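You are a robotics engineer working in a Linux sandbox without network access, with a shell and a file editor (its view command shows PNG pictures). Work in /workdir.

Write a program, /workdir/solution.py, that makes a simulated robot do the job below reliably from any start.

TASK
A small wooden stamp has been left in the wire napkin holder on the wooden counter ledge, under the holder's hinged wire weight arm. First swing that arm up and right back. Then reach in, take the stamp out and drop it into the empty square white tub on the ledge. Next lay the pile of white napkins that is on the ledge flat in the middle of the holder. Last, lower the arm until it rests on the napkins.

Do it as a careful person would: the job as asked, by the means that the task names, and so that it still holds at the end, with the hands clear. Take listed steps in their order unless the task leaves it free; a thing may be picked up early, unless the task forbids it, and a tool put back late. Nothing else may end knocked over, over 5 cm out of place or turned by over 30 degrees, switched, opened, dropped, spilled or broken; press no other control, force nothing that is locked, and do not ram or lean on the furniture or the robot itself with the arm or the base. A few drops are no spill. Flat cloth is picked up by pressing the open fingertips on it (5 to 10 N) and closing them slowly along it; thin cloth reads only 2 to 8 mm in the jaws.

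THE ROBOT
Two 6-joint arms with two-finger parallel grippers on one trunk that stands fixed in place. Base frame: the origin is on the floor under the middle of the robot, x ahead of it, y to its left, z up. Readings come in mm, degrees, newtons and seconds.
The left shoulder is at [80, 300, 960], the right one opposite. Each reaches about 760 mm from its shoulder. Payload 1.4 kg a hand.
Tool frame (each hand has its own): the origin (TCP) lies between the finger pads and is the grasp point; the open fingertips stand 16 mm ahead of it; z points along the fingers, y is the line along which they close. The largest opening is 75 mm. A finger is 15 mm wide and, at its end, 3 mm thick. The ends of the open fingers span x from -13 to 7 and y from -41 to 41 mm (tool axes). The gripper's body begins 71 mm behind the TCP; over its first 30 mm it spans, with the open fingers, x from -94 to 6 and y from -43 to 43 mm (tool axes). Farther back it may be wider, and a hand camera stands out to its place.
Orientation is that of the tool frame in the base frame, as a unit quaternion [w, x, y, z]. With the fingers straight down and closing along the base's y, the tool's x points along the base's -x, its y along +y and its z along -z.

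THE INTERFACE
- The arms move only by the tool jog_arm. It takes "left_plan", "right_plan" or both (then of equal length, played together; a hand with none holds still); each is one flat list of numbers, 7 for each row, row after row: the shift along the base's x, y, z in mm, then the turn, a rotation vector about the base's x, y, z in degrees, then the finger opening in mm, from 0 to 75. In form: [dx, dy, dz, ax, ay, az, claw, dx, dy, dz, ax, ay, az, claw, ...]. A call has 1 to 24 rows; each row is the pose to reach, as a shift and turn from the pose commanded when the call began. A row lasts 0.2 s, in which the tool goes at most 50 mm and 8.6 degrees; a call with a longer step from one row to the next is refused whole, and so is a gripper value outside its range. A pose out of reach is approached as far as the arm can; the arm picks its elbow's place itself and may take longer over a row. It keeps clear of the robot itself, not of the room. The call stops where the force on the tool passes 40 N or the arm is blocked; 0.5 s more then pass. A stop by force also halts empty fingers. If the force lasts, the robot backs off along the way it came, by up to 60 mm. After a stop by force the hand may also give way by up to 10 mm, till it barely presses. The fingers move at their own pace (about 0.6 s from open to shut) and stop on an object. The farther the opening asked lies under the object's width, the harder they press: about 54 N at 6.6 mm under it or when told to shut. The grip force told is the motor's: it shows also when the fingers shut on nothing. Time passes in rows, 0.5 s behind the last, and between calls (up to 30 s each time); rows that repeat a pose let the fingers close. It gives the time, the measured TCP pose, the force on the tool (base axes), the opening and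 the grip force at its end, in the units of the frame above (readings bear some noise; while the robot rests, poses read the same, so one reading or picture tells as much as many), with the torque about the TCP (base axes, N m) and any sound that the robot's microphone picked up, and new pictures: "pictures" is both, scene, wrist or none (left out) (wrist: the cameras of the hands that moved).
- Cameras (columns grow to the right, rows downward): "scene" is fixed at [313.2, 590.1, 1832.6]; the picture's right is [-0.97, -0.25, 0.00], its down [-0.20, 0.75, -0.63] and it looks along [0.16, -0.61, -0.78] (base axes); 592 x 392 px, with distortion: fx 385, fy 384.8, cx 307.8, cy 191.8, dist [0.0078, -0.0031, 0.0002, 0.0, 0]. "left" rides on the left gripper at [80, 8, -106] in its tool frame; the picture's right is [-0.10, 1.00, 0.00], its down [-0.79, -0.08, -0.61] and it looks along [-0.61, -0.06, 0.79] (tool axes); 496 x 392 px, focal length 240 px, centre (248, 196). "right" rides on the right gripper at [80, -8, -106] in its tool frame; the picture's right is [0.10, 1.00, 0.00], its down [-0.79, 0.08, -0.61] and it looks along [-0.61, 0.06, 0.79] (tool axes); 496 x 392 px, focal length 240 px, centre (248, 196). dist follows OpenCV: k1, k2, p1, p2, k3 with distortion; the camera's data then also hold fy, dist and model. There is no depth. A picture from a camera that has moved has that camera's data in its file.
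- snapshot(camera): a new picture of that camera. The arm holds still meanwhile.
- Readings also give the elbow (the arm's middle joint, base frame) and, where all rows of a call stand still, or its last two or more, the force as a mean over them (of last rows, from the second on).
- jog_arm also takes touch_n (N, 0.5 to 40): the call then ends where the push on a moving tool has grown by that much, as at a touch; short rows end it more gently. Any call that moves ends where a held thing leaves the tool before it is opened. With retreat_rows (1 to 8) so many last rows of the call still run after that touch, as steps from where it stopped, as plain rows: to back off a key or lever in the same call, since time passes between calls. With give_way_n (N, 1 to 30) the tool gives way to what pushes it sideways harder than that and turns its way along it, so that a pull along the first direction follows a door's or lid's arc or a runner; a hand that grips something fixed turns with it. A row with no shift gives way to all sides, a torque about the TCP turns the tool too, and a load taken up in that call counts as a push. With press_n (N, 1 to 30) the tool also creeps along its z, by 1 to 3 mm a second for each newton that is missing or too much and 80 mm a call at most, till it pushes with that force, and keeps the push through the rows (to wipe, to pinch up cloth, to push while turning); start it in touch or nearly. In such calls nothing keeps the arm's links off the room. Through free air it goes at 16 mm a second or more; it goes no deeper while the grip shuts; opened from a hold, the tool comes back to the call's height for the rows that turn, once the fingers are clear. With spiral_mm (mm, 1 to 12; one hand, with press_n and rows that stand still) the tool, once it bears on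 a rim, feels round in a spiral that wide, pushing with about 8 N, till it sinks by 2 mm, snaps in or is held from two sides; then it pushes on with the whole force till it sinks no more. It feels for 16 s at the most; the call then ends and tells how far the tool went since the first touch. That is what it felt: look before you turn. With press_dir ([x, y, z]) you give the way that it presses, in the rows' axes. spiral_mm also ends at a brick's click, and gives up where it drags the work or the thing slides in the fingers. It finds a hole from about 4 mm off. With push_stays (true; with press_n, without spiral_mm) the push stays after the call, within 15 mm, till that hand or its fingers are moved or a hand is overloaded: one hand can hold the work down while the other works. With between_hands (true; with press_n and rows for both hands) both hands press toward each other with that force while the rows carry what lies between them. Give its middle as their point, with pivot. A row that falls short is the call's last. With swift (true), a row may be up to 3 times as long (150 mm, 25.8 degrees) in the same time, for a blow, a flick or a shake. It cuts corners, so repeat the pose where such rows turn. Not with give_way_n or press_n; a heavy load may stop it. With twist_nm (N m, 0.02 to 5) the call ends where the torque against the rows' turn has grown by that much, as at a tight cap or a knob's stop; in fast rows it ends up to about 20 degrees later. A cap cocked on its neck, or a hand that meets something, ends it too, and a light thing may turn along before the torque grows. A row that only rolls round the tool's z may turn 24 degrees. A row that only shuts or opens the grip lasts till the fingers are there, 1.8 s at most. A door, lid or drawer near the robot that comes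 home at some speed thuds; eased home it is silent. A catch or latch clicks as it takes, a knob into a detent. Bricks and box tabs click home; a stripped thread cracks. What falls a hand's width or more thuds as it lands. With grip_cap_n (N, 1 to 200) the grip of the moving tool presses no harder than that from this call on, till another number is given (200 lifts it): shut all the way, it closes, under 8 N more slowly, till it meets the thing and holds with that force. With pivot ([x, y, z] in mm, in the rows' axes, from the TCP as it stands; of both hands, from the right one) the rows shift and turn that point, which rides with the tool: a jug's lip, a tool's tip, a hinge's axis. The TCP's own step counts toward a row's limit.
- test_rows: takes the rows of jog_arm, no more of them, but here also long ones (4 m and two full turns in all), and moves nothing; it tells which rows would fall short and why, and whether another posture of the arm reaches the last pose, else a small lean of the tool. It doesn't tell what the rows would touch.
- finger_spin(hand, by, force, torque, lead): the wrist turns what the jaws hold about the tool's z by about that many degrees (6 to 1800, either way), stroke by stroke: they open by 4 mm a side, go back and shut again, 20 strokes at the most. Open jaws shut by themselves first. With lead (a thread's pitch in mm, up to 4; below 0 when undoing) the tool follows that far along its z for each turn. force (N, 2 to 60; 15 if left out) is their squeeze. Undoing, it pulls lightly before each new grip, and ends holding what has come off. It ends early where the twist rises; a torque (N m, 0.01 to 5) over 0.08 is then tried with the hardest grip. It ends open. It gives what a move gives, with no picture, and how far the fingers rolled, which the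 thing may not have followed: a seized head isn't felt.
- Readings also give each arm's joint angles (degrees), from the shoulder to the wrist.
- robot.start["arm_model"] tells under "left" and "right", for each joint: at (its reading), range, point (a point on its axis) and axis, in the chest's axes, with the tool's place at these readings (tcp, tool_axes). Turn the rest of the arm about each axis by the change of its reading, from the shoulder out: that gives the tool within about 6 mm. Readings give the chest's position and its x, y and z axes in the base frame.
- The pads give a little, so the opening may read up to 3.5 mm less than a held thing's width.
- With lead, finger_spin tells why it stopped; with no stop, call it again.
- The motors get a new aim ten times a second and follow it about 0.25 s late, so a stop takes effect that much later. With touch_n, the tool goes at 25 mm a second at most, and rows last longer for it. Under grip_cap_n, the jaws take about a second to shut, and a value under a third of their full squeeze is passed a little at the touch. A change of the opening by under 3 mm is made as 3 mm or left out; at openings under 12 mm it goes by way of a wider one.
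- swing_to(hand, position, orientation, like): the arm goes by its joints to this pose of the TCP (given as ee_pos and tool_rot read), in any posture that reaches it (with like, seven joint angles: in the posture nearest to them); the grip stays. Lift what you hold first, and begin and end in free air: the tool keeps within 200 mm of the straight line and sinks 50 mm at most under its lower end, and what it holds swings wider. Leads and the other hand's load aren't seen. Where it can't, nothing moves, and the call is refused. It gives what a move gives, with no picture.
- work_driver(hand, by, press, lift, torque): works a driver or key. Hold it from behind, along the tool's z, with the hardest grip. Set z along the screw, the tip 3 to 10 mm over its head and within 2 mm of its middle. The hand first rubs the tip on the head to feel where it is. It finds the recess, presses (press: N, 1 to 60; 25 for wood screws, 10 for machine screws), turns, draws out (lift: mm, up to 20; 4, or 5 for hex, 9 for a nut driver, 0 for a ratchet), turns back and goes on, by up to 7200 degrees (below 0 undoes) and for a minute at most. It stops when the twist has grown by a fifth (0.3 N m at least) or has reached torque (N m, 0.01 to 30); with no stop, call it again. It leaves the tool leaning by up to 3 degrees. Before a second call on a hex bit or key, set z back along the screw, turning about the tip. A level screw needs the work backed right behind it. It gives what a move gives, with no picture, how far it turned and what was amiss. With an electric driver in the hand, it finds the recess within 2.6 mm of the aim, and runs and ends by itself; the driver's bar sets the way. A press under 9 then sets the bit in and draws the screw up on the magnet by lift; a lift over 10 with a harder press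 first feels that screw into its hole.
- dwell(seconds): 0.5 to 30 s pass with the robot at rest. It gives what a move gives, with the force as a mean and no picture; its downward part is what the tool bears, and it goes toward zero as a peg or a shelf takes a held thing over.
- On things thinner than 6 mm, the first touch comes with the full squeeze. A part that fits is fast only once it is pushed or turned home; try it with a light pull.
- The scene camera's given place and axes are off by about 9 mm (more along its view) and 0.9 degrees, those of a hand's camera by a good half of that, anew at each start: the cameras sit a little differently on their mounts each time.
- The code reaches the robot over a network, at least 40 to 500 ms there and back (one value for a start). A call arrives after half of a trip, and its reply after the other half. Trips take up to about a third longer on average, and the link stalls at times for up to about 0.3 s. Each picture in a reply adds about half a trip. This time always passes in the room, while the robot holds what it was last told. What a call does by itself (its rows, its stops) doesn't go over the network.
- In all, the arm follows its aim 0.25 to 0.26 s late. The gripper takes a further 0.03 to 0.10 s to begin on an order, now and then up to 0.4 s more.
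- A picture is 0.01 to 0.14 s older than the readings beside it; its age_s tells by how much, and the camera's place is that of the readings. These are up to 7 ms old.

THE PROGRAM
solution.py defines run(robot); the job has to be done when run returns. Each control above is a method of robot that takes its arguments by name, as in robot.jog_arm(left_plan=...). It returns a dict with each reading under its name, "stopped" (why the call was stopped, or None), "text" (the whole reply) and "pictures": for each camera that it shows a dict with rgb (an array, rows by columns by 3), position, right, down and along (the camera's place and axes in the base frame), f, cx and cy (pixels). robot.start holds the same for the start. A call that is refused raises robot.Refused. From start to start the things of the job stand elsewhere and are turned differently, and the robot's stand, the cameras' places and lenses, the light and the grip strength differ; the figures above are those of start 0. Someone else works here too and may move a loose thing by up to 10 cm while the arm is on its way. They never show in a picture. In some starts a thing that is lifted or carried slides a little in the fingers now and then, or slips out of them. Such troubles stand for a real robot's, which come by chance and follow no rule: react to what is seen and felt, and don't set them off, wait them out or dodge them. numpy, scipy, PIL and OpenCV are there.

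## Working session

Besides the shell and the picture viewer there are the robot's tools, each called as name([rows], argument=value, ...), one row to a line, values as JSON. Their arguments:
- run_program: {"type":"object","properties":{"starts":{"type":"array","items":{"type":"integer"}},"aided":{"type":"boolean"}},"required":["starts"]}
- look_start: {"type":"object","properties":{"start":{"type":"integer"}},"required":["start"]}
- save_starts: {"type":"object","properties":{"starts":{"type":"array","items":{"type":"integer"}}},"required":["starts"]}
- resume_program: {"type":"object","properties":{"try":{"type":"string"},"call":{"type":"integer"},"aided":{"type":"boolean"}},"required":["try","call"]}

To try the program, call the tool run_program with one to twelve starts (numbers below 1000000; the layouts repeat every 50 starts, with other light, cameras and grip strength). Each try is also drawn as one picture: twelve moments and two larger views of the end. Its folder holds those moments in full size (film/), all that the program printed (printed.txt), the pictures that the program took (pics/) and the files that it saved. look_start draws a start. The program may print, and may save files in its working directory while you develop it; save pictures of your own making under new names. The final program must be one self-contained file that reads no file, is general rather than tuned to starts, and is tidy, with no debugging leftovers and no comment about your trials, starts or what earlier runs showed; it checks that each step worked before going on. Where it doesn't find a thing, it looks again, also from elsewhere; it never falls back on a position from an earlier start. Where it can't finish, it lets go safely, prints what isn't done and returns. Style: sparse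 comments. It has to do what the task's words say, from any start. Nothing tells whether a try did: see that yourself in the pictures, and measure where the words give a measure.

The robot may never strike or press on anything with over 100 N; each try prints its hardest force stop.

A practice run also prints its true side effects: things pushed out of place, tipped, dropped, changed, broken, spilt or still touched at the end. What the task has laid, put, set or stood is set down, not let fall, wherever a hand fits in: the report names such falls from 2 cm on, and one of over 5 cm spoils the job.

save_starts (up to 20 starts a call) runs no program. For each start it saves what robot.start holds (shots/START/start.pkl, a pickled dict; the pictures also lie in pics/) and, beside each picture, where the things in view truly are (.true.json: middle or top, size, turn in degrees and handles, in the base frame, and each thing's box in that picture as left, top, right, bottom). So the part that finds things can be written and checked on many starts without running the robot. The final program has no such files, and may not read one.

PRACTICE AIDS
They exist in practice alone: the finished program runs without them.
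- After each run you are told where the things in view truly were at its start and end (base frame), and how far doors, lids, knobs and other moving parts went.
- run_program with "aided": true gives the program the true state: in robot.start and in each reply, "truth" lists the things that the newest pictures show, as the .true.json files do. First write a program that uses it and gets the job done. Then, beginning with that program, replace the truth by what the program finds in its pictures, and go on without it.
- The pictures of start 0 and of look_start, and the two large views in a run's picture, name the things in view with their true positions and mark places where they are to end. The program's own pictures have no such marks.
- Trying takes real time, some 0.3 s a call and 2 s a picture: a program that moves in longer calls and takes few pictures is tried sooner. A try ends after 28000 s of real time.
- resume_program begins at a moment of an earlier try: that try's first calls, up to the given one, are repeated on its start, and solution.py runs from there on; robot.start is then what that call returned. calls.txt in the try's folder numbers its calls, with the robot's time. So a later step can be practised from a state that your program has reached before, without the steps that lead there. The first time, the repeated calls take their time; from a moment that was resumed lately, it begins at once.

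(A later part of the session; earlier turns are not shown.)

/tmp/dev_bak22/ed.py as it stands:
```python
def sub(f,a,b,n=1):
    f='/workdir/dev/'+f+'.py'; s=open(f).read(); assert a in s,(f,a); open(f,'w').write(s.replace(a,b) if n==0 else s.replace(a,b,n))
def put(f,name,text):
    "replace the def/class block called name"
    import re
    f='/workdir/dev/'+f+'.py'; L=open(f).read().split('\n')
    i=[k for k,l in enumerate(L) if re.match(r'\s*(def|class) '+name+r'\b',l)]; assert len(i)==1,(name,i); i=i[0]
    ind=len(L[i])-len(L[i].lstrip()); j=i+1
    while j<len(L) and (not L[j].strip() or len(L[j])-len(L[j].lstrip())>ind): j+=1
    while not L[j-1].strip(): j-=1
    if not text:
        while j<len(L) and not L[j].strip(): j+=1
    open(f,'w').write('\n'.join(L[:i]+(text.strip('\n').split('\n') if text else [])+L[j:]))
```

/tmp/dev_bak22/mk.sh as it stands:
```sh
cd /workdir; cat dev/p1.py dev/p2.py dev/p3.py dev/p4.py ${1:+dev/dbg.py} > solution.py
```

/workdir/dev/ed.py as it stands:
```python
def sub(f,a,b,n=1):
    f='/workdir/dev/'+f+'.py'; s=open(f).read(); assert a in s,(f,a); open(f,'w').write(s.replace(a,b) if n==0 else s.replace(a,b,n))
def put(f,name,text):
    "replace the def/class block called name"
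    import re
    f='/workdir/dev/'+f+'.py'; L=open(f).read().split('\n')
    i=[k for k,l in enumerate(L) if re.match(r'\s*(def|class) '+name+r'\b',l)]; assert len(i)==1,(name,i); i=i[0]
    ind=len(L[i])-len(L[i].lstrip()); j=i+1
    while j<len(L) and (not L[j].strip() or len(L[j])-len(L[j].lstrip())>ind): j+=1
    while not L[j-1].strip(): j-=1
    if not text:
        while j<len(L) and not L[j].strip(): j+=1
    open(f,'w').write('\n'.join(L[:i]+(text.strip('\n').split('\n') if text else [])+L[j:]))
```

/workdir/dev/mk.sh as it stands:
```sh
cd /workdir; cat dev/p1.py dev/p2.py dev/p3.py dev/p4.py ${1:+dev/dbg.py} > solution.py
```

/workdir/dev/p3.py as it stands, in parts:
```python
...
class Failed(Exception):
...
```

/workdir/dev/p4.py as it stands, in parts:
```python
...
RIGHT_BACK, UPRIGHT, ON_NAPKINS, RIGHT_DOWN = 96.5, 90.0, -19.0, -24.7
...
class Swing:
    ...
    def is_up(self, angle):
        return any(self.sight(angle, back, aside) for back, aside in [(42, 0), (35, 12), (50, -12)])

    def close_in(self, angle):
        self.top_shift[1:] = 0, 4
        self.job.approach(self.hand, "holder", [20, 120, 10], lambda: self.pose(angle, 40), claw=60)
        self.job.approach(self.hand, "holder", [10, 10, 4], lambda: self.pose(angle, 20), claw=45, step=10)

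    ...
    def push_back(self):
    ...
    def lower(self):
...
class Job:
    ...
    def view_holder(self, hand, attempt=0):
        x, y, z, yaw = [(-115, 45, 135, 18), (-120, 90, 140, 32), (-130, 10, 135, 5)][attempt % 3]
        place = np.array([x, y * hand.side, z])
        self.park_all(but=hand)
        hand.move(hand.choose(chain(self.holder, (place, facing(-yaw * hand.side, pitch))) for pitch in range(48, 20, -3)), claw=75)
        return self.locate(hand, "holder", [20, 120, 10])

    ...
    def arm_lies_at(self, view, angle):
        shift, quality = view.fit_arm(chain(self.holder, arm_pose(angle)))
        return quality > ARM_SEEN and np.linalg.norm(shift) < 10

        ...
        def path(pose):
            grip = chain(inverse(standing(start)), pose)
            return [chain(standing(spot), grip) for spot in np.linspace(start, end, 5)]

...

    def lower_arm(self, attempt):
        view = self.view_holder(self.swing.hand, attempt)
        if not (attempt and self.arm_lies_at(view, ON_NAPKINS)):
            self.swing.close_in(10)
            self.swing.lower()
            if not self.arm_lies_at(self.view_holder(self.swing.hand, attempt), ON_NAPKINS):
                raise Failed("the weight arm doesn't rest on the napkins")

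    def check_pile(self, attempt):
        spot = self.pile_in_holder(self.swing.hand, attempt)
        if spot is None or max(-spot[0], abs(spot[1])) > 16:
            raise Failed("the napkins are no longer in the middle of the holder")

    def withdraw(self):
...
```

```bash
cd /workdir && cat > /tmp/e.py <<'EOF'
import sys; sys.path.insert(0,'/workdir/dev')
from ed import *
put('p4','lower_arm','''
    def lower_arm(self, attempt):
        swing = self.swing
        view = self.view_holder(swing.hand, attempt)
        if attempt and self.arm_lies_at(view, ON_NAPKINS):
            return
        if attempt and swing.is_up(UPRIGHT):
            swing.push_back()
        swing.close_in(10)
        swing.lower()
        if not self.arm_lies_at(self.view_holder(swing.hand, attempt), ON_NAPKINS):
            raise Failed("the weight arm doesn't rest on the napkins")
''')
EOF
python /tmp/e.py; sh dev/mk.sh d
```

```text
(no output)
```

run_program(starts=[128,183,103,104,105,106,107,108,109,110], aided=true)

```text
start 128: the program ran to its end; ended at 324 s after 147 calls; force stops 0; side effects: none; picture: runs/025_start128/film.png
truly, at the start (base frame, mm): napkin weight arm middle [616.0, -36.0, 1041.0], turned to 32.1 degrees (shut 0.0, open 130.0); loyalty stamp middle [606.0, -45.0, 1006.0], turned -5.0 degrees; plastic tub middle [593.0, -303.0, 1008.0], turned 145.0 degrees; napkin pile middle [600.0, 218.0, 966.0], turned 52.0 degrees; wire napkin holder middle [609.0, -36.0, 1003.0], turned -5.0 degrees; tip tin middle [781.0, 356.0, 925.0], turned -55.0 degrees; vinegar bottle middle [756.0, 119.0, 991.0], turned -60.0 degrees; oil bottle middle [798.0, 203.0, 955.0], turned -5.0 degrees
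truly, at the end (base frame, mm): napkin weight arm middle [628.0, -35.0, 1010.0], turned to 5.8 degrees (shut 0.0, open 130.0); loyalty stamp middle [576.0, -304.0, 996.0], turned 10.0 degrees; plastic tub middle [592.0, -302.0, 1008.0], turned 145.0 degrees; napkin pile middle [614.0, -38.0, 980.0], turned 84.0 degrees; wire napkin holder middle [618.0, -34.0, 1003.0], turned -4.0 degrees
truly, parts that move: napkin weight arm turns from 0 (shut) to 130 (open) degrees: 32.1 at the start, 5.8 to 121.6 on the way, 5.8 at the end
All done.

start 183: the program ran to its end; ended at 288 s after 150 calls; force stops 0; side effects: none; picture: runs/025_start183/film.png
truly, at the start (base frame, mm): napkin weight arm middle [610.0, 91.0, 1038.0], turned to 32.1 degrees (shut 0.0, open 130.0); loyalty stamp middle [602.0, 81.0, 1003.0], turned 4.0 degrees; plastic tub middle [614.0, -147.0, 1005.0], turned 57.0 degrees; napkin pile middle [577.0, 415.0, 963.0], turned 36.0 degrees; wire napkin holder middle [604.0, 91.0, 1000.0], turned 4.0 degrees; vinegar bottle middle [726.0, 266.0, 988.0], turned -51.0 degrees; oil bottle middle [755.0, 355.0, 952.0], turned 4.0 degrees; tip tin middle [715.0, 504.0, 922.0], turned -46.0 degrees; salmon tin middle [807.0, 240.0, 918.0], turned -21.0 degrees; salmon tin middle [808.0, 240.0, 879.0], turned -62.0 degrees; salmon tin middle [807.0, 240.0, 957.0], turned -18.0 degrees; salmon tin middle [807.0, 240.0, 996.0], turned -28.0 degrees; salmon tin middle [807.0, 240.0, 1035.0], turned -53.0 degrees; sauce bottle middle [837.0, 337.0, 977.0], turned -46.0 degrees
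truly, at the end (base frame, mm): napkin weight arm middle [621.0, 91.0, 1007.0], turned to 5.8 degrees (shut 0.0, open 130.0); loyalty stamp middle [598.0, -154.0, 993.0], turned 1.0 degrees; plastic tub middle [612.0, -151.0, 1005.0], turned 57.0 degrees; napkin pile middle [612.0, 88.0, 977.0], turned 2.0 degrees; wire napkin holder middle [612.0, 90.0, 1000.0], turned 4.0 degrees; vinegar bottle middle [726.0, 266.0, 988.0], turned -51.0 degrees
truly, parts that move: napkin weight arm turns from 0 (shut) to 130 (open) degrees: 32.1 at the start, 5.8 to 121.1 on the way, 5.8 at the end
All done.

start 103: the program ran to its end; ended at 329 s after 144 calls; force stops 0; side effects: none; picture: runs/025_start103/film.png
truly, at the start (base frame, mm): napkin weight arm middle [563.0, -4.0, 1044.0], turned to 32.1 degrees (shut 0.0, open 130.0); loyalty stamp middle [555.0, -14.0, 1008.0], turned 3.0 degrees; plastic tub middle [594.0, -188.0, 1010.0], turned 0.0 degrees; napkin pile middle [526.0, 207.0, 968.0], turned 136.0 degrees; wire napkin holder middle [557.0, -4.0, 1006.0], turned 3.0 degrees; vinegar bottle middle [681.0, 169.0, 993.0], turned -52.0 degrees; oil bottle middle [712.0, 258.0, 958.0], turned 3.0 degrees
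truly, at the end (base frame, mm): napkin weight arm middle [571.0, -1.0, 1012.0], turned to 5.8 degrees (shut 0.0, open 130.0); loyalty stamp middle [586.0, -183.0, 998.0], turned 27.0 degrees; plastic tub middle [595.0, -188.0, 1010.0], turned 0.0 degrees; napkin pile middle [560.0, -2.0, 982.0], turned 91.0 degrees; wire napkin holder middle [562.0, -2.0, 1006.0], turned 3.0 degrees; vinegar bottle middle [681.0, 169.0, 993.0], turned -52.0 degrees; oil bottle middle [712.0, 258.0, 958.0], turned 3.0 degrees
truly, parts that move: napkin weight arm turns from 0 (shut) to 130 (open) degrees: 32.1 at the start, 5.8 to 120.9 on the way, 5.8 at the end
All done.

start 104: the program ran to its end; ended at 299 s after 141 calls; force stops 0; side effects: none; picture: runs/025_start104/film.png
truly, at the start (base frame, mm): napkin weight arm middle [600.0, -9.0, 1045.0], turned to 32.1 degrees (shut 0.0, open 130.0); loyalty stamp middle [591.0, -18.0, 1010.0], turned -6.0 degrees; plastic tub middle [544.0, -250.0, 1012.0], turned -122.0 degrees; napkin pile middle [608.0, 310.0, 970.0], turned 135.0 degrees; wire napkin holder middle [594.0, -8.0, 1007.0], turned -6.0 degrees; tip tin middle [770.0, 381.0, 929.0], turned -56.0 degrees; vinegar bottle middle [742.0, 145.0, 995.0], turned -61.0 degrees; oil bottle middle [785.0, 228.0, 959.0], turned -6.0 degrees
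truly, at the end (base frame, mm): napkin weight arm middle [611.0, -6.0, 1014.0], turned to 5.8 degrees (shut 0.0, open 130.0); loyalty stamp middle [548.0, -257.0, 1000.0], turned 2.0 degrees; plastic tub middle [542.0, -252.0, 1012.0], turned -121.0 degrees; napkin pile middle [597.0, -13.0, 984.0], turned 175.0 degrees; wire napkin holder middle [601.0, -5.0, 1007.0], turned -5.0 degrees
truly, parts that move: napkin weight arm turns from 0 (shut) to 130 (open) degrees: 32.1 at the start, 5.8 to 119.4 on the way, 5.8 at the end
All done.

start 105: the program ran to its end; ended at 298 s after 150 calls; force stops 0; side effects: none; picture: runs/025_start105/film.png
truly, at the start (base frame, mm): napkin weight arm middle [536.0, 44.0, 1048.0], turned to 32.1 degrees (shut 0.0, open 130.0); loyalty stamp middle [529.0, 33.0, 1012.0], turned 6.0 degrees; plastic tub middle [571.0, -239.0, 1014.0], turned 26.0 degrees; napkin pile middle [491.0, 290.0, 972.0], turned -122.0 degrees; wire napkin holder middle [530.0, 43.0, 1009.0], turned 6.0 degrees; vinegar bottle middle [643.0, 224.0, 997.0], turned -49.0 degrees; tip tin middle [621.0, 461.0, 931.0], turned -44.0 degrees; oil bottle middle [668.0, 314.0, 961.0], turned 6.0 degrees; salmon tin middle [727.0, 201.0, 888.0], turned -60.0 degrees; salmon tin middle [726.0, 201.0, 927.0], turned -18.0 degrees; salmon tin middle [726.0, 201.0, 966.0], turned -16.0 degrees; salmon tin middle [726.0, 201.0, 1005.0], turned -25.0 degrees
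truly, at the end (base frame, mm): napkin weight arm middle [546.0, 44.0, 1016.0], turned to 5.8 degrees (shut 0.0, open 130.0); loyalty stamp middle [559.0, -250.0, 1002.0], turned 42.0 degrees; plastic tub middle [570.0, -238.0, 1014.0], turned 26.0 degrees; napkin pile middle [540.0, 41.0, 986.0], turned -86.0 degrees; wire napkin holder middle [537.0, 43.0, 1009.0], turned 6.0 degrees; vinegar bottle middle [643.0, 224.0, 997.0], turned -49.0 degrees; oil bottle middle [668.0, 314.0, 961.0], turned 6.0 degrees; tip tin middle [621.0, 461.0, 931.0], turned -44.0 degrees; salmon tin middle [726.0, 201.0, 1122.0], turned -1.0 degrees; salmon tin middle [727.0, 201.0, 1083.0], turned -83.0 degrees; salmon tin middle [726.0, 201.0, 1044.0], turned -50.0 degrees; salmon tin middle [726.0, 201.0, 1005.0], turned -25.0 degrees; salmon tin middle [726.0, 201.0, 966.0], turned -16.0 degrees
truly, parts that move: napkin weight arm turns from 0 (shut) to 130 (open) degrees: 32.1 at the start, 5.8 to 121.3 on the way, 5.8 at the end
All done.

start 106: the program ran to its end; ended at 281 s after 149 calls; force stops 0; side effects: none; picture: runs/025_start106/film.png
truly, at the start (base frame, mm): napkin weight arm middle [530.0, 28.0, 1031.0], turned to 32.1 degrees (shut 0.0, open 130.0); loyalty stamp middle [522.0, 18.0, 995.0], turned 1.0 degrees; plastic tub middle [521.0, -282.0, 997.0], turned -50.0 degrees; napkin pile middle [497.0, 341.0, 955.0], turned -125.0 degrees; wire napkin holder middle [524.0, 28.0, 992.0], turned 1.0 degrees; vinegar bottle middle [654.0, 197.0, 980.0], turned -54.0 degrees; tip tin middle [655.0, 435.0, 915.0], turned -49.0 degrees; oil bottle middle [688.0, 284.0, 945.0], turned 1.0 degrees
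truly, at the end (base frame, mm): napkin weight arm middle [541.0, 25.0, 999.0], turned to 5.8 degrees (shut 0.0, open 130.0); loyalty stamp middle [512.0, -281.0, 985.0], turned -1.0 degrees; plastic tub middle [518.0, -279.0, 997.0], turned -51.0 degrees; napkin pile middle [536.0, 22.0, 969.0], turned -92.0 degrees; wire napkin holder middle [531.0, 25.0, 992.0], turned 1.0 degrees; vinegar bottle middle [654.0, 197.0, 980.0], turned -54.0 degrees; oil bottle middle [688.0, 284.0, 945.0], turned 1.0 degrees; tip tin middle [655.0, 435.0, 915.0], turned -49.0 degrees; salmon tin middle [735.0, 166.0, 1106.0], turned -6.0 degrees; salmon tin middle [736.0, 166.0, 1067.0], turned -88.0 degrees; salmon tin middle [734.0, 166.0, 1028.0], turned -56.0 degrees
truly, parts that move: napkin weight arm turns from 0 (shut) to 130 (open) degrees: 32.1 at the start, 5.7 to 121.5 on the way, 5.8 at the end
All done.

start 107: the program ran to its end; ended at 293 s after 136 calls; force stops 0; side effects: none; picture: runs/025_start107/film.png
truly, at the start (base frame, mm): napkin weight arm middle [596.0, -22.0, 1034.0], turned to 32.1 degrees (shut 0.0, open 130.0); loyalty stamp middle [587.0, -32.0, 999.0], turned -5.0 degrees; plastic tub middle [557.0, -282.0, 1001.0], turned 95.0 degrees; napkin pile middle [619.0, 269.0, 959.0], turned -163.0 degrees; wire napkin holder middle [590.0, -22.0, 996.0], turned -5.0 degrees; tip tin middle [765.0, 368.0, 918.0], turned -55.0 degrees; vinegar bottle middle [738.0, 132.0, 984.0], turned -60.0 degrees; oil bottle middle [781.0, 215.0, 948.0], turned -5.0 degrees
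truly, at the end (base frame, mm): napkin weight arm middle [609.0, -20.0, 1003.0], turned to 5.8 degrees (shut 0.0, open 130.0); loyalty stamp middle [544.0, -283.0, 989.0], turned 5.0 degrees; plastic tub middle [557.0, -281.0, 1001.0], turned 95.0 degrees; napkin pile middle [598.0, -24.0, 973.0], turned 174.0 degrees; wire napkin holder middle [599.0, -20.0, 996.0], turned -5.0 degrees
truly, parts that move: napkin weight arm turns from 0 (shut) to 130 (open) degrees: 32.1 at the start, 5.8 to 119.8 on the way, 5.8 at the end
All done.

start 108: the program ran to its end; ended at 293 s after 142 calls; force stops 0; side effects: none; picture: runs/025_start108/film.png
truly, at the start (base frame, mm): napkin weight arm middle [594.0, 69.0, 1039.0], turned to 32.1 degrees (shut 0.0, open 130.0); loyalty stamp middle [587.0, 58.0, 1004.0], turned 6.0 degrees; plastic tub middle [642.0, -153.0, 1006.0], turned -3.0 degrees; napkin pile middle [543.0, 435.0, 964.0], turned -99.0 degrees; wire napkin holder middle [588.0, 69.0, 1001.0], turned 6.0 degrees; vinegar bottle middle [702.0, 249.0, 989.0], turned -49.0 degrees; tip tin middle [681.0, 486.0, 923.0], turned -44.0 degrees; oil bottle middle [727.0, 339.0, 953.0], turned 6.0 degrees
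truly, at the end (base frame, mm): napkin weight arm middle [604.0, 69.0, 1008.0], turned to 5.8 degrees (shut 0.0, open 130.0); loyalty stamp middle [637.0, -159.0, 994.0], turned 1.0 degrees; plastic tub middle [642.0, -151.0, 1006.0], turned -3.0 degrees; napkin pile middle [591.0, 67.0, 978.0], turned -85.0 degrees; wire napkin holder middle [595.0, 68.0, 1001.0], turned 6.0 degrees; vinegar bottle middle [702.0, 249.0, 989.0], turned -49.0 degrees; oil bottle middle [727.0, 339.0, 953.0], turned 6.0 degrees
truly, parts that move: napkin weight arm turns from 0 (shut) to 130 (open) degrees: 32.1 at the start, 5.8 to 120.8 on the way, 5.8 at the end
All done.

start 109: the program ran to its end; ended at 262 s after 135 calls; force stops 0; side effects: none; picture: runs/025_start109/film.png
truly, at the start (base frame, mm): napkin weight arm middle [592.0, 21.0, 1035.0], turned to 32.1 degrees (shut 0.0, open 130.0); loyalty stamp middle [584.0, 10.0, 999.0], turned 3.0 degrees; plastic tub middle [621.0, -258.0, 1001.0], turned 14.0 degrees; napkin pile middle [545.0, 284.0, 959.0], turned 15.0 degrees; wire napkin holder middle [586.0, 20.0, 996.0], turned 3.0 degrees; tip tin middle [704.0, 431.0, 918.0], turned -47.0 degrees; vinegar bottle middle [710.0, 193.0, 984.0], turned -52.0 degrees; oil bottle middle [741.0, 282.0, 948.0], turned 3.0 degrees
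truly, at the end (base frame, mm): napkin weight arm middle [603.0, 17.0, 1003.0], turned to 5.8 degrees (shut 0.0, open 130.0); loyalty stamp middle [615.0, -260.0, 989.0], turned -3.0 degrees; plastic tub middle [621.0, -258.0, 1001.0], turned 14.0 degrees; napkin pile middle [593.0, 14.0, 973.0], turned 1.0 degrees; wire napkin holder middle [593.0, 16.0, 996.0], turned 3.0 degrees; vinegar bottle middle [710.0, 193.0, 984.0], turned -52.0 degrees
truly, parts that move: napkin weight arm turns from 0 (shut) to 130 (open) degrees: 32.1 at the start, 5.8 to 121.3 on the way, 5.8 at the end
All done.

start 110: the program ran to its end; ended at 308 s after 137 calls; force stops 0; side effects: none; picture: runs/025_start110/film.png
truly, at the start (base frame, mm): napkin weight arm middle [591.0, -62.0, 1032.0], turned to 32.1 degrees (shut 0.0, open 130.0); loyalty stamp middle [582.0, -71.0, 996.0], turned -4.0 degrees; plastic tub middle [572.0, -309.0, 998.0], turned 90.0 degrees; napkin pile middle [603.0, 295.0, 956.0], turned -78.0 degrees; wire napkin holder middle [585.0, -61.0, 994.0], turned -4.0 degrees; tip tin middle [750.0, 333.0, 916.0], turned -54.0 degrees; vinegar bottle middle [729.0, 96.0, 981.0], turned -59.0 degrees; oil bottle middle [770.0, 181.0, 946.0], turned -4.0 degrees
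truly, at the end (base frame, mm): napkin weight arm middle [604.0, -61.0, 1000.0], turned to 5.8 degrees (shut 0.0, open 130.0); loyalty stamp middle [557.0, -316.0, 986.0], turned 13.0 degrees; plastic tub middle [572.0, -309.0, 998.0], turned 90.0 degrees; napkin pile middle [591.0, -60.0, 970.0], turned -96.0 degrees; wire napkin holder middle [595.0, -60.0, 994.0], turned -4.0 degrees
truly, parts that move: napkin weight arm turns from 0 (shut) to 130 (open) degrees: 32.1 at the start, 5.8 to 119.9 on the way, 5.8 at the end
All done.
```

```bash
cd /workdir && cat dev/mk.sh && cat dev/dry.sh && wc -l dev/p*.py && cat dev/p1.py
```

```text
cd /workdir; cat dev/p1.py dev/p2.py dev/p3.py dev/p4.py ${1:+dev/dbg.py} > solution.py
cd /workdir; OMP_NUM_THREADS=1 python dev/dry.py "$@" 2>&1 | cut -c1-200 | grep -v "{'All done.'} {\('stamp_in_tub:6/approach:4': [^a-z]*\)\?}$" | head -${N:-12}
  211 dev/p1.py
  150 dev/p2.py
  209 dev/p3.py
  541 dev/p4.py
   18 dev/prof.py
 1129 total
from collections import namedtuple
from contextlib import contextmanager, suppress

import cv2
import numpy as np
from scipy.spatial.transform import Rotation

BLURS = (4.0, 2.2, 1.2, 0.7)


def turn(rotvec):
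    return Rotation.from_rotvec(np.array(rotvec, float), degrees=True).as_matrix()


def yawed(degrees):
    return turn(np.multiply.outer(degrees, [0, 0, 1]))


def facing(yaw, pitch, roll=0.0):
    """Tool axes for fingers that head along yaw and point pitch degrees below level."""
    return Rotation.from_euler("ZYZ", [yaw, 90 + pitch, roll], degrees=True).as_matrix()


def apply(axes, vector):
    return (axes @ np.asarray(vector, float)[..., None])[..., 0]


def chain(a, b):
    """Pose b, given in the frame of pose a. A pose is (place, axes), or arrays of them."""
    return a[0] + apply(a[1], b[0]), a[1] @ b[1]


def inverse(pose):
    back = np.swapaxes(pose[1], -1, -2)
    return -apply(back, pose[0]), back


def gap(a, b):
    """Shift and turn that lead from pose a to pose b."""
    return np.r_[b[0] - a[0], Rotation.from_matrix(b[1] @ a[1].T).as_rotvec(degrees=True)]


def moved(pose, change):
    return pose[0] + change[..., :3], turn(change[..., 3:6]) @ pose[1]


def strokes(points, step, *extra):
    """Samples of a polyline as rows of place, direction and the extra values."""
    points = np.asarray(points, float)
    rows = []
        length = np.linalg.norm(b - a)
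        count = max(1, round(length / step))
        rows += [[*(a + (b - a) * (i + 0.5) / count), *((b - a) / length), *extra] for i in range(count)]
    return np.array(rows)


def solid(foot, top, step):
    """Samples round the top and the sides of a convex body, each with its face's normal."""
    rows = []
    for face in [top] + [[foot[i - 1], foot[i], top[i], top[i - 1]] for i in range(len(top))]:
        normal = np.cross(face[1] - face[0], face[2] - face[1])
        rows.append(strokes([*face, face[0]], step, *normal / np.linalg.norm(normal)))
    return np.vstack(rows)


def oblong(half_x, half_y, z, radius=0.0):
    """Corners of a level rectangle, anticlockwise, rounded if a radius is given."""
    corners = []
    for i, (x, y) in enumerate([(1, 1), (-1, 1), (-1, -1), (1, -1)]):
        for angle in np.radians(90 * i + np.array([0, 45, 90] if radius else [0])):
            corners.append([x * (half_x - radius) + radius * np.cos(angle), y * (half_y - radius) + radius * np.sin(angle), z])
    return np.array(corners)


def wire_sides(wires, eye):
    """The two outlines that round wires show to an eye."""
    across = np.cross(wires[:, 3:6], wires[:, :3] - eye)
    across *= wires[:, 6:] / np.linalg.norm(across, axis=1)[:, None]
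    return np.vstack([np.c_[wires[:, :3] + side * across, wires[:, 3:6]] for side in (1, -1)])


def search(score, spread, seeds=None, levels=(1, 2, 3), keep=12, brood=96):
    """Best parameters and their score, by an evolution strategy from many seeds, coarse to fine."""
    rng = np.random.default_rng(0)
    dims = len(spread)
    if seeds is None:
        seeds = rng.normal(size=(4000, dims)) * spread
    values = np.concatenate([score(part, levels[0]) for part in np.array_split(seeds, len(seeds) // 200 + 1)])
    means = np.zeros((keep, dims))
    for mean in means:
        mean[:] = seeds[values.argmax()]
        values[np.abs((seeds - mean) / spread).max(1) < 1.2] -= 0.1
    covs = np.tile(np.diag((0.35 * np.array(spread)) ** 2), (len(means), 1, 1))
    for i, level in enumerate([*np.repeat(levels, 6), *[levels[-1]] * 3 * dims]):
        steps = rng.normal(size=(len(means), brood, dims)) @ np.swapaxes(np.linalg.cholesky(covs), 1, 2)
        values = np.array([score(mean + step, level) for mean, step in zip(means, steps)])
        best = np.take_along_axis(steps, np.argsort(-values)[:, :brood // 8, None], 1)
        means = means + best.mean(1)
        covs = 0.4 * covs + 0.75 * np.swapaxes(best, 1, 2) @ best / best.shape[1]
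        order = np.argsort(-values.max(1))[:max(2, int(len(means) * (0.88 if i > 3 else 1)))]
        means, covs = means[order], covs[order]
    values = score(means, levels[-1])
    return means[values.argmax()], float(values.max())


def gradients(image):
    image = cv2.GaussianBlur(image, (0, 0), 0.6)
    return cv2.Scharr(image, cv2.CV_32F, 1, 0) / 32, cv2.Scharr(image, cv2.CV_32F, 0, 1) / 32


class Picture:
    """Scores models against a picture; an eye is the camera's pose in the model's frame."""

    def __init__(self, data):
        self.f, self.cx, self.cy = (float(data[key]) for key in ("f", "cx", "cy"))
        self.rgb = data["rgb"].astype(np.float32)
        self.clear = np.ones(self.rgb.shape[:2], np.uint8)
        self.maps = {}

    def hide(self, corners, eye):
        u, v = self.project(corners, eye)
        hull = cv2.convexHull(np.c_[u[0], v[0]].astype(np.int32))
        cv2.fillConvexPoly(self.clear, hull, 0)
        cv2.polylines(self.clear, [hull], True, 0, 8)

    def feature(self, name):
        red, green, blue = np.moveaxis(self.rgb, 2, 0)
        low, high = self.rgb.min(2), self.rgb.max(2)
        if name == "edge":
            gx, gy = gradients(self.rgb)
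            xx, yy, xy = (gx * gx).mean(2), (gy * gy).mean(2), (gx * gy).mean(2)
            size = np.sqrt(xx + yy) + 1e-3
            return np.dstack([yy - xx, -2 * xy]) / (size * (size + 6))[..., None]
        if name in ("blank", "tan"):
            busy = cv2.blur(np.linalg.norm(self.feature("edge"), axis=2), (5, 5))
            tone = self.feature("white") if name == "blank" else np.minimum(1, (green / (red + 1) - 0.55) / 0.1)
            return np.clip(tone - 3 * busy + 0.4, -1, 1)
        crimson = (0.3 * red + 0.7 * blue - green) / (high + 20)
        if name == "white":
            return np.clip((low / (high + 15) - 0.55) / 0.2, -1, 1)
        if name == "red":
            return np.clip((crimson - 0.08) / 0.12, -1, 1)
        tones = {"paler": 200 * (low + 5) / (high + 10), "lighter": 100 * np.log(high + 20), "redder": 300 * crimson}
        slope = np.dstack(gradients(tones[name]))
        return slope / (np.linalg.norm(slope, axis=2)[..., None] + 6)

    def lookup(self, name, level, u, v):
        if name not in self.maps:
            image = self.feature(name)
            image[self.clear == 0] = 0
            self.maps[name] = [cv2.GaussianBlur(image, (0, 0), blur) for blur in BLURS]
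        return cv2.remap(self.maps[name][level], u - 0.5, v - 0.5, cv2.INTER_LINEAR)

    def project(self, model, eye):
        """Pixels of the model's points and, where it has them, their directions."""
        back = np.swapaxes(eye[1].reshape(-1, 3, 3), 1, 2).astype(np.float32)
        columns = model.T.astype(np.float32)
        point = back @ columns[:3] - back @ eye[0].reshape(-1, 3, 1).astype(np.float32)
        depth = np.maximum(point[:, 2], 5)
        x, y = point[:, 0] / depth, point[:, 1] / depth
        pixels = self.f * x + self.cx, self.f * y + self.cy
        if len(columns) == 3:
            return pixels
        way = back @ columns[3:6]
        du, dv = way[:, 0] - x * way[:, 2], way[:, 1] - y * way[:, 2]
        size = np.sqrt(du * du + dv * dv + 1e-3)
        if len(columns) == 9:
            shown = eye[0].reshape(-1, 3) @ columns[6:] > (columns[:3] * columns[6:]).sum(0)
            du, dv = du * shown, dv * shown
        return *pixels, du / size, dv / size

    def edges(self, model, eye, level):
        u, v, du, dv = self.project(model, eye)
        field = self.lookup("edge", level, u, v)
        return (field[..., 0] * (du * du - dv * dv) + field[..., 1] * 2 * du * dv).mean(1)

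    def borders(self, name, model, eye, level):
        """How well the picture grows paler, or lighter, to the left of the model's lines."""
        u, v, du, dv = self.project(model, eye)
        field = self.lookup(name, level, u, v)
        return (field[..., 0] * dv - field[..., 1] * du).mean(1)

    def colour(self, name, points, eye, level):
        return self.lookup(name, level, *self.project(points, eye)).mean(1)


def holder_wires():
    frame = oblong(75.5, 101, 12)
    wires = [strokes([*frame, frame[0]], 9, 1.5)]
    wires += [strokes([(-71, y, 12.2), (60, y, 12.2)], 11, 1.0) for y in 23.15 * np.arange(-3.5, 4)]
    wires.append(strokes([(75.5, y, z) for y, z in [(-30, 15), (-30, 68), (-23, 75.5), (23, 75.5), (30, 68), (30, 15)]], 11, 0.9))
    bow = [(26.3 * np.cos(a), 0, 62.2 + 26.3 * np.sin(a)) for a in np.linspace(0, np.pi, 9)]
    hoop = np.array([(26.3, 0, 15), *bow, (-26.3, 0, 15)])
    return np.vstack(wires + [strokes(hoop + [x, y, 0], 8, 1.2) for x in (-37.6, 37.6) for y in (-101, 101)])


HOLDER = holder_wires()
FINGER = np.array([[-41, 38.7, -26.2], [-6.5, 37.5, 14.3], [3.9, 37.5, 14.6], [6.2, 40.0, 13.6],
                   [4.8, 45.3, -10.4], [4.9, 61.2, -48.8], [9.6, 58.6, -61.4]])
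HELD_STAMP = np.array([[x, y, z] for x, z in [(-27, -23), (42, -10), (18, 40)] for y in (-20, 20)])
HAND_ERROR = np.array([7, 0.2, 7, 3, 3, 3])


def hand_picture(data, mount, width, loads=()):
    picture = Picture(data)
    finger = np.vstack([FINGER, [[-70, 40, -62], [-70, 62, -62]]]) - [0, 37.5 - width / 2, 0]
    body = np.array([[x, y, z] for x in (9, -90) for y in (-62, 62) for z in (-60, -90)])
    for part in (finger, finger * [1, -1, 1], body, *loads):
        picture.hide(part, mount)
    return picture
```

```bash
cd /workdir && cat dev/p2.py
```

```text
def ring(corners, step, *extra):
    return strokes([*corners, corners[0]], step, *extra)


LEDGE_LINE = strokes([(0, 260, 0), (0, -260, 0)], 13)
LEDGE_EDGES = [("paler", 80, 0), ("paler", -80, -10), ("lighter", -80, -30)]
PILE_FOOT, PILE_COVER = oblong(50.5, 52.5, 1) @ yawed(2).T, oblong(50.5, 53, 16) @ yawed(-0.7).T + [7.4, 0, 0]
PILE, PILE_RIM = solid(PILE_FOOT, PILE_COVER, 8), ring(PILE_COVER, 6)
PILE_TOP = np.array([[x, y, 16] for x in np.linspace(-42, 42, 5) for y in np.linspace(-44, 44, 5)])
TUB_BODY = solid(oblong(45, 50, 1, 10), oblong(55, 60, 97, 13), 16)
TUB = np.vstack([TUB_BODY[TUB_BODY[:, 2] < 95], ring(oblong(59, 64, 100, 17), 16, 0, 0, 1)])
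TUB_RIM, TUB_MOUTH = ring(oblong(59, 64, 100, 17), 10), ring(oblong(52, 57, 100, 11), 10)
TUB_WALL = np.vstack([ring(oblong(half, half + 4, z, 10), 25)[:, :3] for half, z in [(36, 12), (40, 38), (43, 64), (46, 86), (36, 100)]])
TUB_OPENING = np.array([[x, y, 100] for x in range(-48, 49, 2) for y in range(-48, 49, 2)])
STAMP_BASE = np.vstack([solid(oblong(17, 17, 0), oblong(17, 17, 12), 4), ring(oblong(17, 17, 0)[::-1], 4, 0, 0, -1)])
STAMP_PAD = np.array([[16 * np.cos(a), 16 * np.sin(a), z] for a in np.linspace(-1, 1, 7) for z in (1, 4, 7)])
STAMP_OUTLINE = np.vstack([strokes([(0, r * side, z) for r, z in [(15, 12), (8, 30), (15, 55), (7.5, 68)]], 3) for side in (1, -1)])
STAMP_KNOB = np.array([[x, y, z] for x in (-7, 0, 7) for y in (-7, 0, 7) for z in (48, 56)])
FLOOR, HINGE, ARM_LENGTH, BALL_RADIUS = 14.0, np.array([75.5, 0, 75.3]), 116.5, 6.0
ARM_WIRES = np.vstack([strokes([(-8, 19 * side, 0), (8 - ARM_LENGTH, 1.5 * side, 0)], 4, 1.0) for side in (1, -1)])


def match_holder(picture, eye, level):
    return 2.5 * picture.edges(wire_sides(HOLDER, eye[0].mean(0)), eye, level)


def match_pile(picture, eye, level):
    return (0.5 * picture.edges(PILE_RIM, eye, level) + 0.15 * picture.borders("lighter", PILE_RIM, eye, level)
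            + 2 * picture.borders("paler", PILE, eye, level) + 0.3 * picture.colour("blank", PILE_TOP, eye, level))


def match_tub(picture, eye, level):
    return (picture.edges(TUB, eye, level) + 2 * picture.borders("paler", TUB, eye, level)
            + 0.4 * picture.edges(TUB_RIM, eye, level) - 0.6 * picture.borders("lighter", TUB_MOUTH, eye, level)
            + 0.5 * picture.colour("blank", TUB_WALL, eye, level))


def match_stamp(picture, eye, level):
    front = yawed(np.degrees(np.arctan2(eye[0][:, 1], eye[0][:, 0])))
    head_on = chain(inverse((np.zeros(3), front)), eye)
    knob_shown = np.clip(2 + 2 * eye[0][:, 2] / np.linalg.norm(eye[0], axis=1), 0, 1)
    return (0.7 * picture.edges(STAMP_OUTLINE, head_on, level) + 2.5 * picture.borders("redder", STAMP_BASE, eye, level)
            + 0.3 * picture.colour("red", STAMP_PAD, head_on, level)
            + 0.15 * knob_shown * (picture.colour("tan", STAMP_KNOB, eye, level) - 1))


def match_arm(picture, eye, level):
    centre = np.array([-ARM_LENGTH, 0, 0])
    sight = eye[0].mean(0) - centre
    circle = np.linspace(0, 2 * np.pi, 25)
    outline = centre + BALL_RADIUS * np.c_[np.cos(circle), np.sin(circle)] @ np.linalg.svd(sight[None])[2][1:]
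    outline = np.c_[(outline[1:] + outline[:-1]) / 2, np.diff(outline, axis=0)]
    return picture.edges(wire_sides(ARM_WIRES, eye[0].mean(0)), eye, level) + 0.7 * picture.edges(outline, eye, level)


def arm_pose(angle):
    """The weight arm in the holder's frame; the angle is 0 where it is level and 90 where it is upright."""
    return HINGE, turn([0, angle, 0])


def ball_place(angle):
    return HINGE + turn([0, angle, 0]) @ [-ARM_LENGTH, 0, 0]


def standing(spot, height=0.0):
    """Pose of an upright thing from its spot: x, y and yaw."""
    spot = np.asarray(spot, float)
    return spot * [1, 1, 0] + [0, 0, height], yawed(spot[..., 2])


def stamp_pose(spot, lying):
    """The stamp in the holder's frame, upright or on its side, on the holder's floor or on the ledge beside it."""
    place, axes = standing(spot)
    place[..., 2] = FLOOR * (np.abs(place[..., 1]) < 101)
    return chain((place, axes), ([-34, 0, 16], turn([0, 91, 0]))) if lying else (place, axes)


def square(angle):
    return (angle + 45) % 90 - 45


def scatter(middle, half, count):
    return middle + np.random.default_rng(1).uniform(-1, 1, (count, len(half))) * half


Fit = namedtuple("Fit", "spot pose quality score")


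class View:
    """A hand camera's picture with the hand's pose in the ledge frame, which the fits correct."""

    def __init__(self, picture, pose, mount):
        self.picture, self.pose, self.mount = picture, pose, mount

    def eye(self, errors=np.zeros((1, 6))):
        return chain(moved(self.pose, errors), self.mount)

    def match_ledge(self, eye, level):
        y = self.pose[0][1]
        return sum(self.picture.borders(name, LEDGE_LINE + [x, y, z, 0, 0, 0], eye, level) for name, x, z in LEDGE_EDGES) / 4

    def fit_ledge(self, doubt):
        def score(errors, level):
            return self.match_ledge(self.eye(errors), level) - 0.003 * ((errors / doubt) ** 2).sum(1)
        return search(score, doubt)

    def fit(self, match, guess, span, turns=1, doubt=HAND_ERROR):
        """Fits of a thing on the ledge and of the hand's pose, one for each quarter turn from the guess."""
        def thing(x, eye, level):
            return match(self.picture, chain(inverse(standing(x[:, 6:])), eye), level)

        def score(x, level):
            eye = self.eye(x)
            off_ledge = np.abs(x[:, 6] - np.clip(x[:, 6], -78, 45))
            return thing(x, eye, level) + self.match_ledge(eye, level) - 0.004 * ((x[:, :6] / doubt) ** 2).sum(1) - 0.05 * off_ledge

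        def staying(x, level):
            return score(x, level) + 0.05 * np.exp(-(((x[:, 6:] - guess) / [6, 14, 3]) ** 2).sum(1))

        wide = scatter(np.r_[self.fit_ledge(doubt)[0], guess], [2, 0, 2, 0, 0, 0, *span], 8000)
        near = scatter(np.r_[np.zeros(6), guess], [*HAND_ERROR, 3, 8, 3], 2000)
        spread = [6, 0.3, 6, 1.5, 1.5, 1.5, 9, 9, 6]
        fits = [max(search(staying, spread, wide), search(staying, spread, near, keep=4), key=lambda fit: fit[1])]
        if turns > 1:
            rough = fits[0][0]
            seeds = scatter(np.r_[rough[:8], guess[2] + square(rough[8] - guess[2])], [2, 0, 2, 0, 0, 0, 14, 14, 3], 800)
            fits = [search(score, spread, seeds + 90 * quarter * np.eye(9)[8], keep=2) for quarter in range(turns)]
        return [Fit(x[6:], moved(self.pose, x), float(thing(x[None], self.eye(x[None]), 3)[0]), value) for x, value in fits]

    def find(self, match, placed, guess, span, tries=6000):
        """Spot of a thing and how well it matches, with the hand's pose taken as it is."""
        eye = self.eye()
        return search(lambda spots, level: match(self.picture, chain(inverse(placed(spots)), eye), level),
                      [10, 10, 10], scatter(guess, span, tries), keep=20, brood=48)

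    def coloured_share(self, tub):
        """How much of the tub's mouth shows something that isn't white."""
        eye = chain(inverse(tub), self.eye())
        return float((self.picture.lookup("white", 3, *self.picture.project(TUB_OPENING, eye)) < 0).mean())

    def fit_arm(self, arm):
        """How far the weight arm is seen from its given pose, and how well it matches."""
        doubt = np.array([0.5, 7, 9, 2.5, 1.5, 1.5])

        def match(errors, level):
            return match_arm(self.picture, chain(inverse(arm), self.eye(errors)), level)
        errors = search(lambda errors, level: match(errors, level) - 0.008 * ((errors / doubt) ** 2).sum(1), doubt)[0]
        return -errors[:3], float(match(errors[None], 3)[0])
```

```bash
cd /workdir && cat dev/p3.py
```

```text
JOINTS = [0, 1, 3, 4, 5, 6]
LEAST_ELBOW = 30
FRICTION, FRICTION_PER_METRE = np.array([0.2, 0.0, -0.06, 0.2, 0.3, 0.28]), 1.28
EASING = (0.5, 0.78, 0.92, 1.0)
STIFFNESS = np.array([1.4, 1.4, 1.4, 0.175, 0.175, 0.175])


class Failed(Exception):
    pass


def between(start, poses, step, turn_step):
    rows = []
    for end in poses:
        change = gap(start, end)
        count = int(max(np.linalg.norm(change[:3]) / step, np.linalg.norm(change[3:]) / turn_step)) + 1
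        rows += [moved(start, change * (i + 1) / count) for i in range(count)]
        start = end
    return rows


class Linkage:
    def __init__(self, model, chest):
        self.rest, self.range, points, self.lines = (np.array(model[key], float)[JOINTS] for key in ("at", "range", "point", "axis"))
        self.range[2, 0] = LEAST_ELBOW
        self.points = points + chest
        self.tool = np.array(model["tcp"]) + chest, Rotation.from_matrix(np.array(model["tool_axes"]).T).as_matrix()

    def forward(self, joints):
        """The tool's pose and its change for each degree of each joint."""
        pose, hinges = (np.zeros(3), np.eye(3)), []
        for point, line, step in zip(self.points, self.lines, turn(self.lines * (joints - self.rest)[:, None])):
            hinges.append((pose[0] + pose[1] @ point, pose[1] @ line))
            pose = chain(pose, (point - step @ point, step))
        points, lines = np.swapaxes(hinges, 0, 1)
        pose = chain(pose, self.tool)
        return pose, np.vstack([np.radians(np.cross(lines, pose[0] - points)).T, lines.T])

    def solve(self, pose, joints, margin):
        weight = np.array([1, 1, 1, 0.6, 0.6, 0.6])
        low, high = self.range[:, 0] + margin, self.range[:, 1] - margin
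        for _ in range(40):
            joints = np.clip(joints, low, high)
            here, jacobian = self.forward(joints)
            error, jacobian = gap(here, pose) * weight, jacobian * weight[:, None]
            if np.linalg.norm(error) < 0.03:
                break
            pull = jacobian.T @ error
            jacobian[:, (joints <= low) & (pull < 0) | (joints >= high) & (pull > 0)] = 0
            step = np.linalg.solve(jacobian.T @ jacobian + 0.02 * np.eye(6), jacobian.T @ error)
            joints = joints + step / max(1, np.abs(step).max() / 15)
        return np.clip(joints, low, high), np.linalg.norm(error) < 0.5


class Hand:
    """One arm. Poses go in and out in the ledge frame, as this hand's camera last saw it."""

    def __init__(self, robot, name):
        self.robot, self.name, self.reply = robot, name, robot.start
        self.side = 1 if name == "left" else -1
        self.linkage = Linkage(robot.start["arm_model"][name], np.array(robot.start["chest position"]))
        self.frame, self.twist = (np.zeros(3), np.eye(3)), np.eye(3)
        self.command = self.goal = self.reading()
        self.sense, self.sag, self.friction = np.zeros(6), np.zeros(6), FRICTION
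        self.push = self.trim = np.zeros(3)
        self.claw = 75
        self.mount = self.find_mount(robot.start["pictures"][name])

    def value(self, key):
        return np.array(self.reply[f"{self.name}_{key}"], float)

    def reading(self):
        return self.value("ee_pos"), Rotation.from_quat(np.roll(self.value("tool_rot"), -1)).as_matrix()

    def joints(self):
        return self.linkage.solve(self.reading(), self.value("joint angles")[JOINTS], -10)[0]

    def pose(self):
        place, axes = chain(inverse(self.frame), self.reading())
        return place, axes @ self.twist

    def as_read(self, pose):
        return chain(self.frame, (pose[0], pose[1] @ self.twist.T))

    def believe(self, pose):
        place, axes = self.reading()
        self.frame = place - self.frame[1] @ pose[0], self.frame[1]
        self.twist = axes.T @ self.frame[1] @ pose[1]

    def find_mount(self, data):
        """The camera's true pose on the tool, from the outline of the open fingers."""
        stated = np.array(data["position"]), np.array([data["right"], data["down"], data["along"]]).T
        mount, picture = chain(inverse(self.reading()), stated), Picture(data)
        finger = FINGER - [0, 37.5 - self.value("width") / 2, 0]
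        outline = np.vstack([strokes(finger * [1, side, 1], 4) for side in (1, -1)])
        doubt = np.array([4, 4, 7, 0.5, 0.5, 0.5])

        def eye(x):
            return chain(mount, (x[..., :3], turn(x[..., 3:])))
        return eye(search(lambda x, level: picture.edges(outline, eye(x), level) - 0.002 * ((x / doubt) ** 2).sum(1),
                          doubt, levels=(0, 1, 2, 3))[0])

    def look(self):
        data = self.robot.snapshot(camera=self.name)["pictures"][self.name]
        loads = [HELD_STAMP] if self.holds() and self.name == "right" else []
        return View(hand_picture(data, self.mount, self.value("width"), loads), self.pose(), self.mount)

    def reaches(self, *poses):
        return all(self.linkage.solve(self.as_read(pose), self.linkage.rest, 5)[1] for pose in poses)

    def choose(self, poses):
        for pose in poses:
            if self.reaches(pose):
                return pose
        raise Failed(f"the {self.name} hand can't reach the place")

    def play(self, commands, **options):
        rows = between(self.command, commands, 45, 8)
        for i in range(0, len(rows), 24):
            plan = [float(v) for row in rows[i:i + 24] for v in (*gap(self.command, row), self.claw)]
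            try:
                self.reply = self.robot.jog_arm(**{f"{self.name}_plan": plan}, **options)
            except self.robot.Refused as refusal:
                self.goal = self.reading()
                raise Failed(f"a move of the {self.name} hand was refused ({refusal})") from refusal
            self.command = rows[i:i + 24][-1]
            if self.reply["stopped"] or "out of reach" in self.reply["text"]:
                self.command = self.goal = self.reading()
                self.push = self.trim = np.zeros(3)
                raise Failed(f"the {self.name} hand was stopped ({self.reply['stopped'] or 'out of reach'})")

    def led(self, pose, joints):
        """The command that leaves the tool at pose, since each joint trails by its friction, sag and load."""
        jacobian = self.linkage.forward(joints)[1]
        levers = np.degrees(jacobian[:3]) / 1000
        friction = self.friction + FRICTION_PER_METRE * np.abs(levers[2])
        lead = jacobian @ (self.sense * friction + self.sag + self.push @ levers / STIFFNESS)
        return moved(pose, lead + np.r_[self.frame[1] @ self.trim, 0, 0, 0])

    def follow(self, poses, step, free):
        joints, commands = self.joints(), []
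        if not free:
            joints = self.linkage.solve(self.goal, joints, 3)[0]
        *path, last, end = self.goal, *between(self.goal, poses, step, min(6, step / 2))
        for pose in [*path, last, *(moved(last, gap(last, end) * share) for share in EASING)][1:]:
            after, reached = self.linkage.solve(pose, joints, 3)
            self.sense = np.clip(self.sense + (after - joints) / 0.06, -1, 1)
            self.goal, joints = pose if reached else self.linkage.forward(after)[0], after
            commands.append(self.led(self.goal, joints))
        self.play(commands + commands[-1:])
        if free:
            miss = np.linalg.solve(self.linkage.forward(joints)[1], gap(self.reading(), self.goal))
            lesson = 0.15 * miss / max(1, np.abs(miss).max()) * (np.abs(self.sense) == 1)
            self.sag, self.friction = self.sag + lesson, self.friction + lesson * self.sense

    def move(self, *poses, claw=None, step=30, within=None, free=True):
        """Goes through the poses; free says that the hand touches nothing at the end."""
        self.claw = self.claw if claw is None else claw
        if free:
            self.trim = np.zeros(3)
        self.follow([self.as_read(pose) for pose in poses], step, free)
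        for slack in (0, 0, 0.5, 1, 1.5):
            miss = np.linalg.norm(self.behind())
            if not within or miss < within + slack:
                break
            if slack and miss > 14:
                self.relax()
                raise Failed(f"something is in the way of the {self.name} hand")
            self.trim = self.trim + 0.3 * np.clip(self.behind(), -6, 6)
            self.follow([self.goal], step, free and miss < 14)

    def press(self, poses, force):
        self.push = self.frame[1] @ force
        self.move(*poses, step=7, free=False)

    def behind(self):
        return self.frame[1].T @ (self.goal[0] - self.reading()[0])

    def feel(self, poses, way, limit):
        """Steps through the poses until something holds the hand back; says whether it did."""
        usual = np.clip(self.behind() @ way, 0, 3)
        for pose in poses:
            self.move(pose, step=5, free=False)
            held = self.behind() @ way
            if held - usual > limit:
                return True
            usual = np.clip(held, 0, usual)
            self.trim = self.trim + 0.5 * np.clip(self.behind() - held * way, -6, 6)
        return False

    def relax(self):
        self.goal, self.sense = self.reading(), np.zeros(6)
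        self.push = self.trim = np.zeros(3)
        self.play([self.led(self.goal, self.joints())])

    def holds(self):
        return self.claw == 0 and self.value("width") > 8

    def grip(self, claw, force=None):
        self.claw = claw
        options = {"grip_cap_n": force} if force else {}
        try:
            self.play([self.command] * 4, **options)
        except Failed:
            # A thing that only shifts between the closing fingers also stops the call.
            self.play([self.command] * 4, **options)
        return float(self.value("width"))
```

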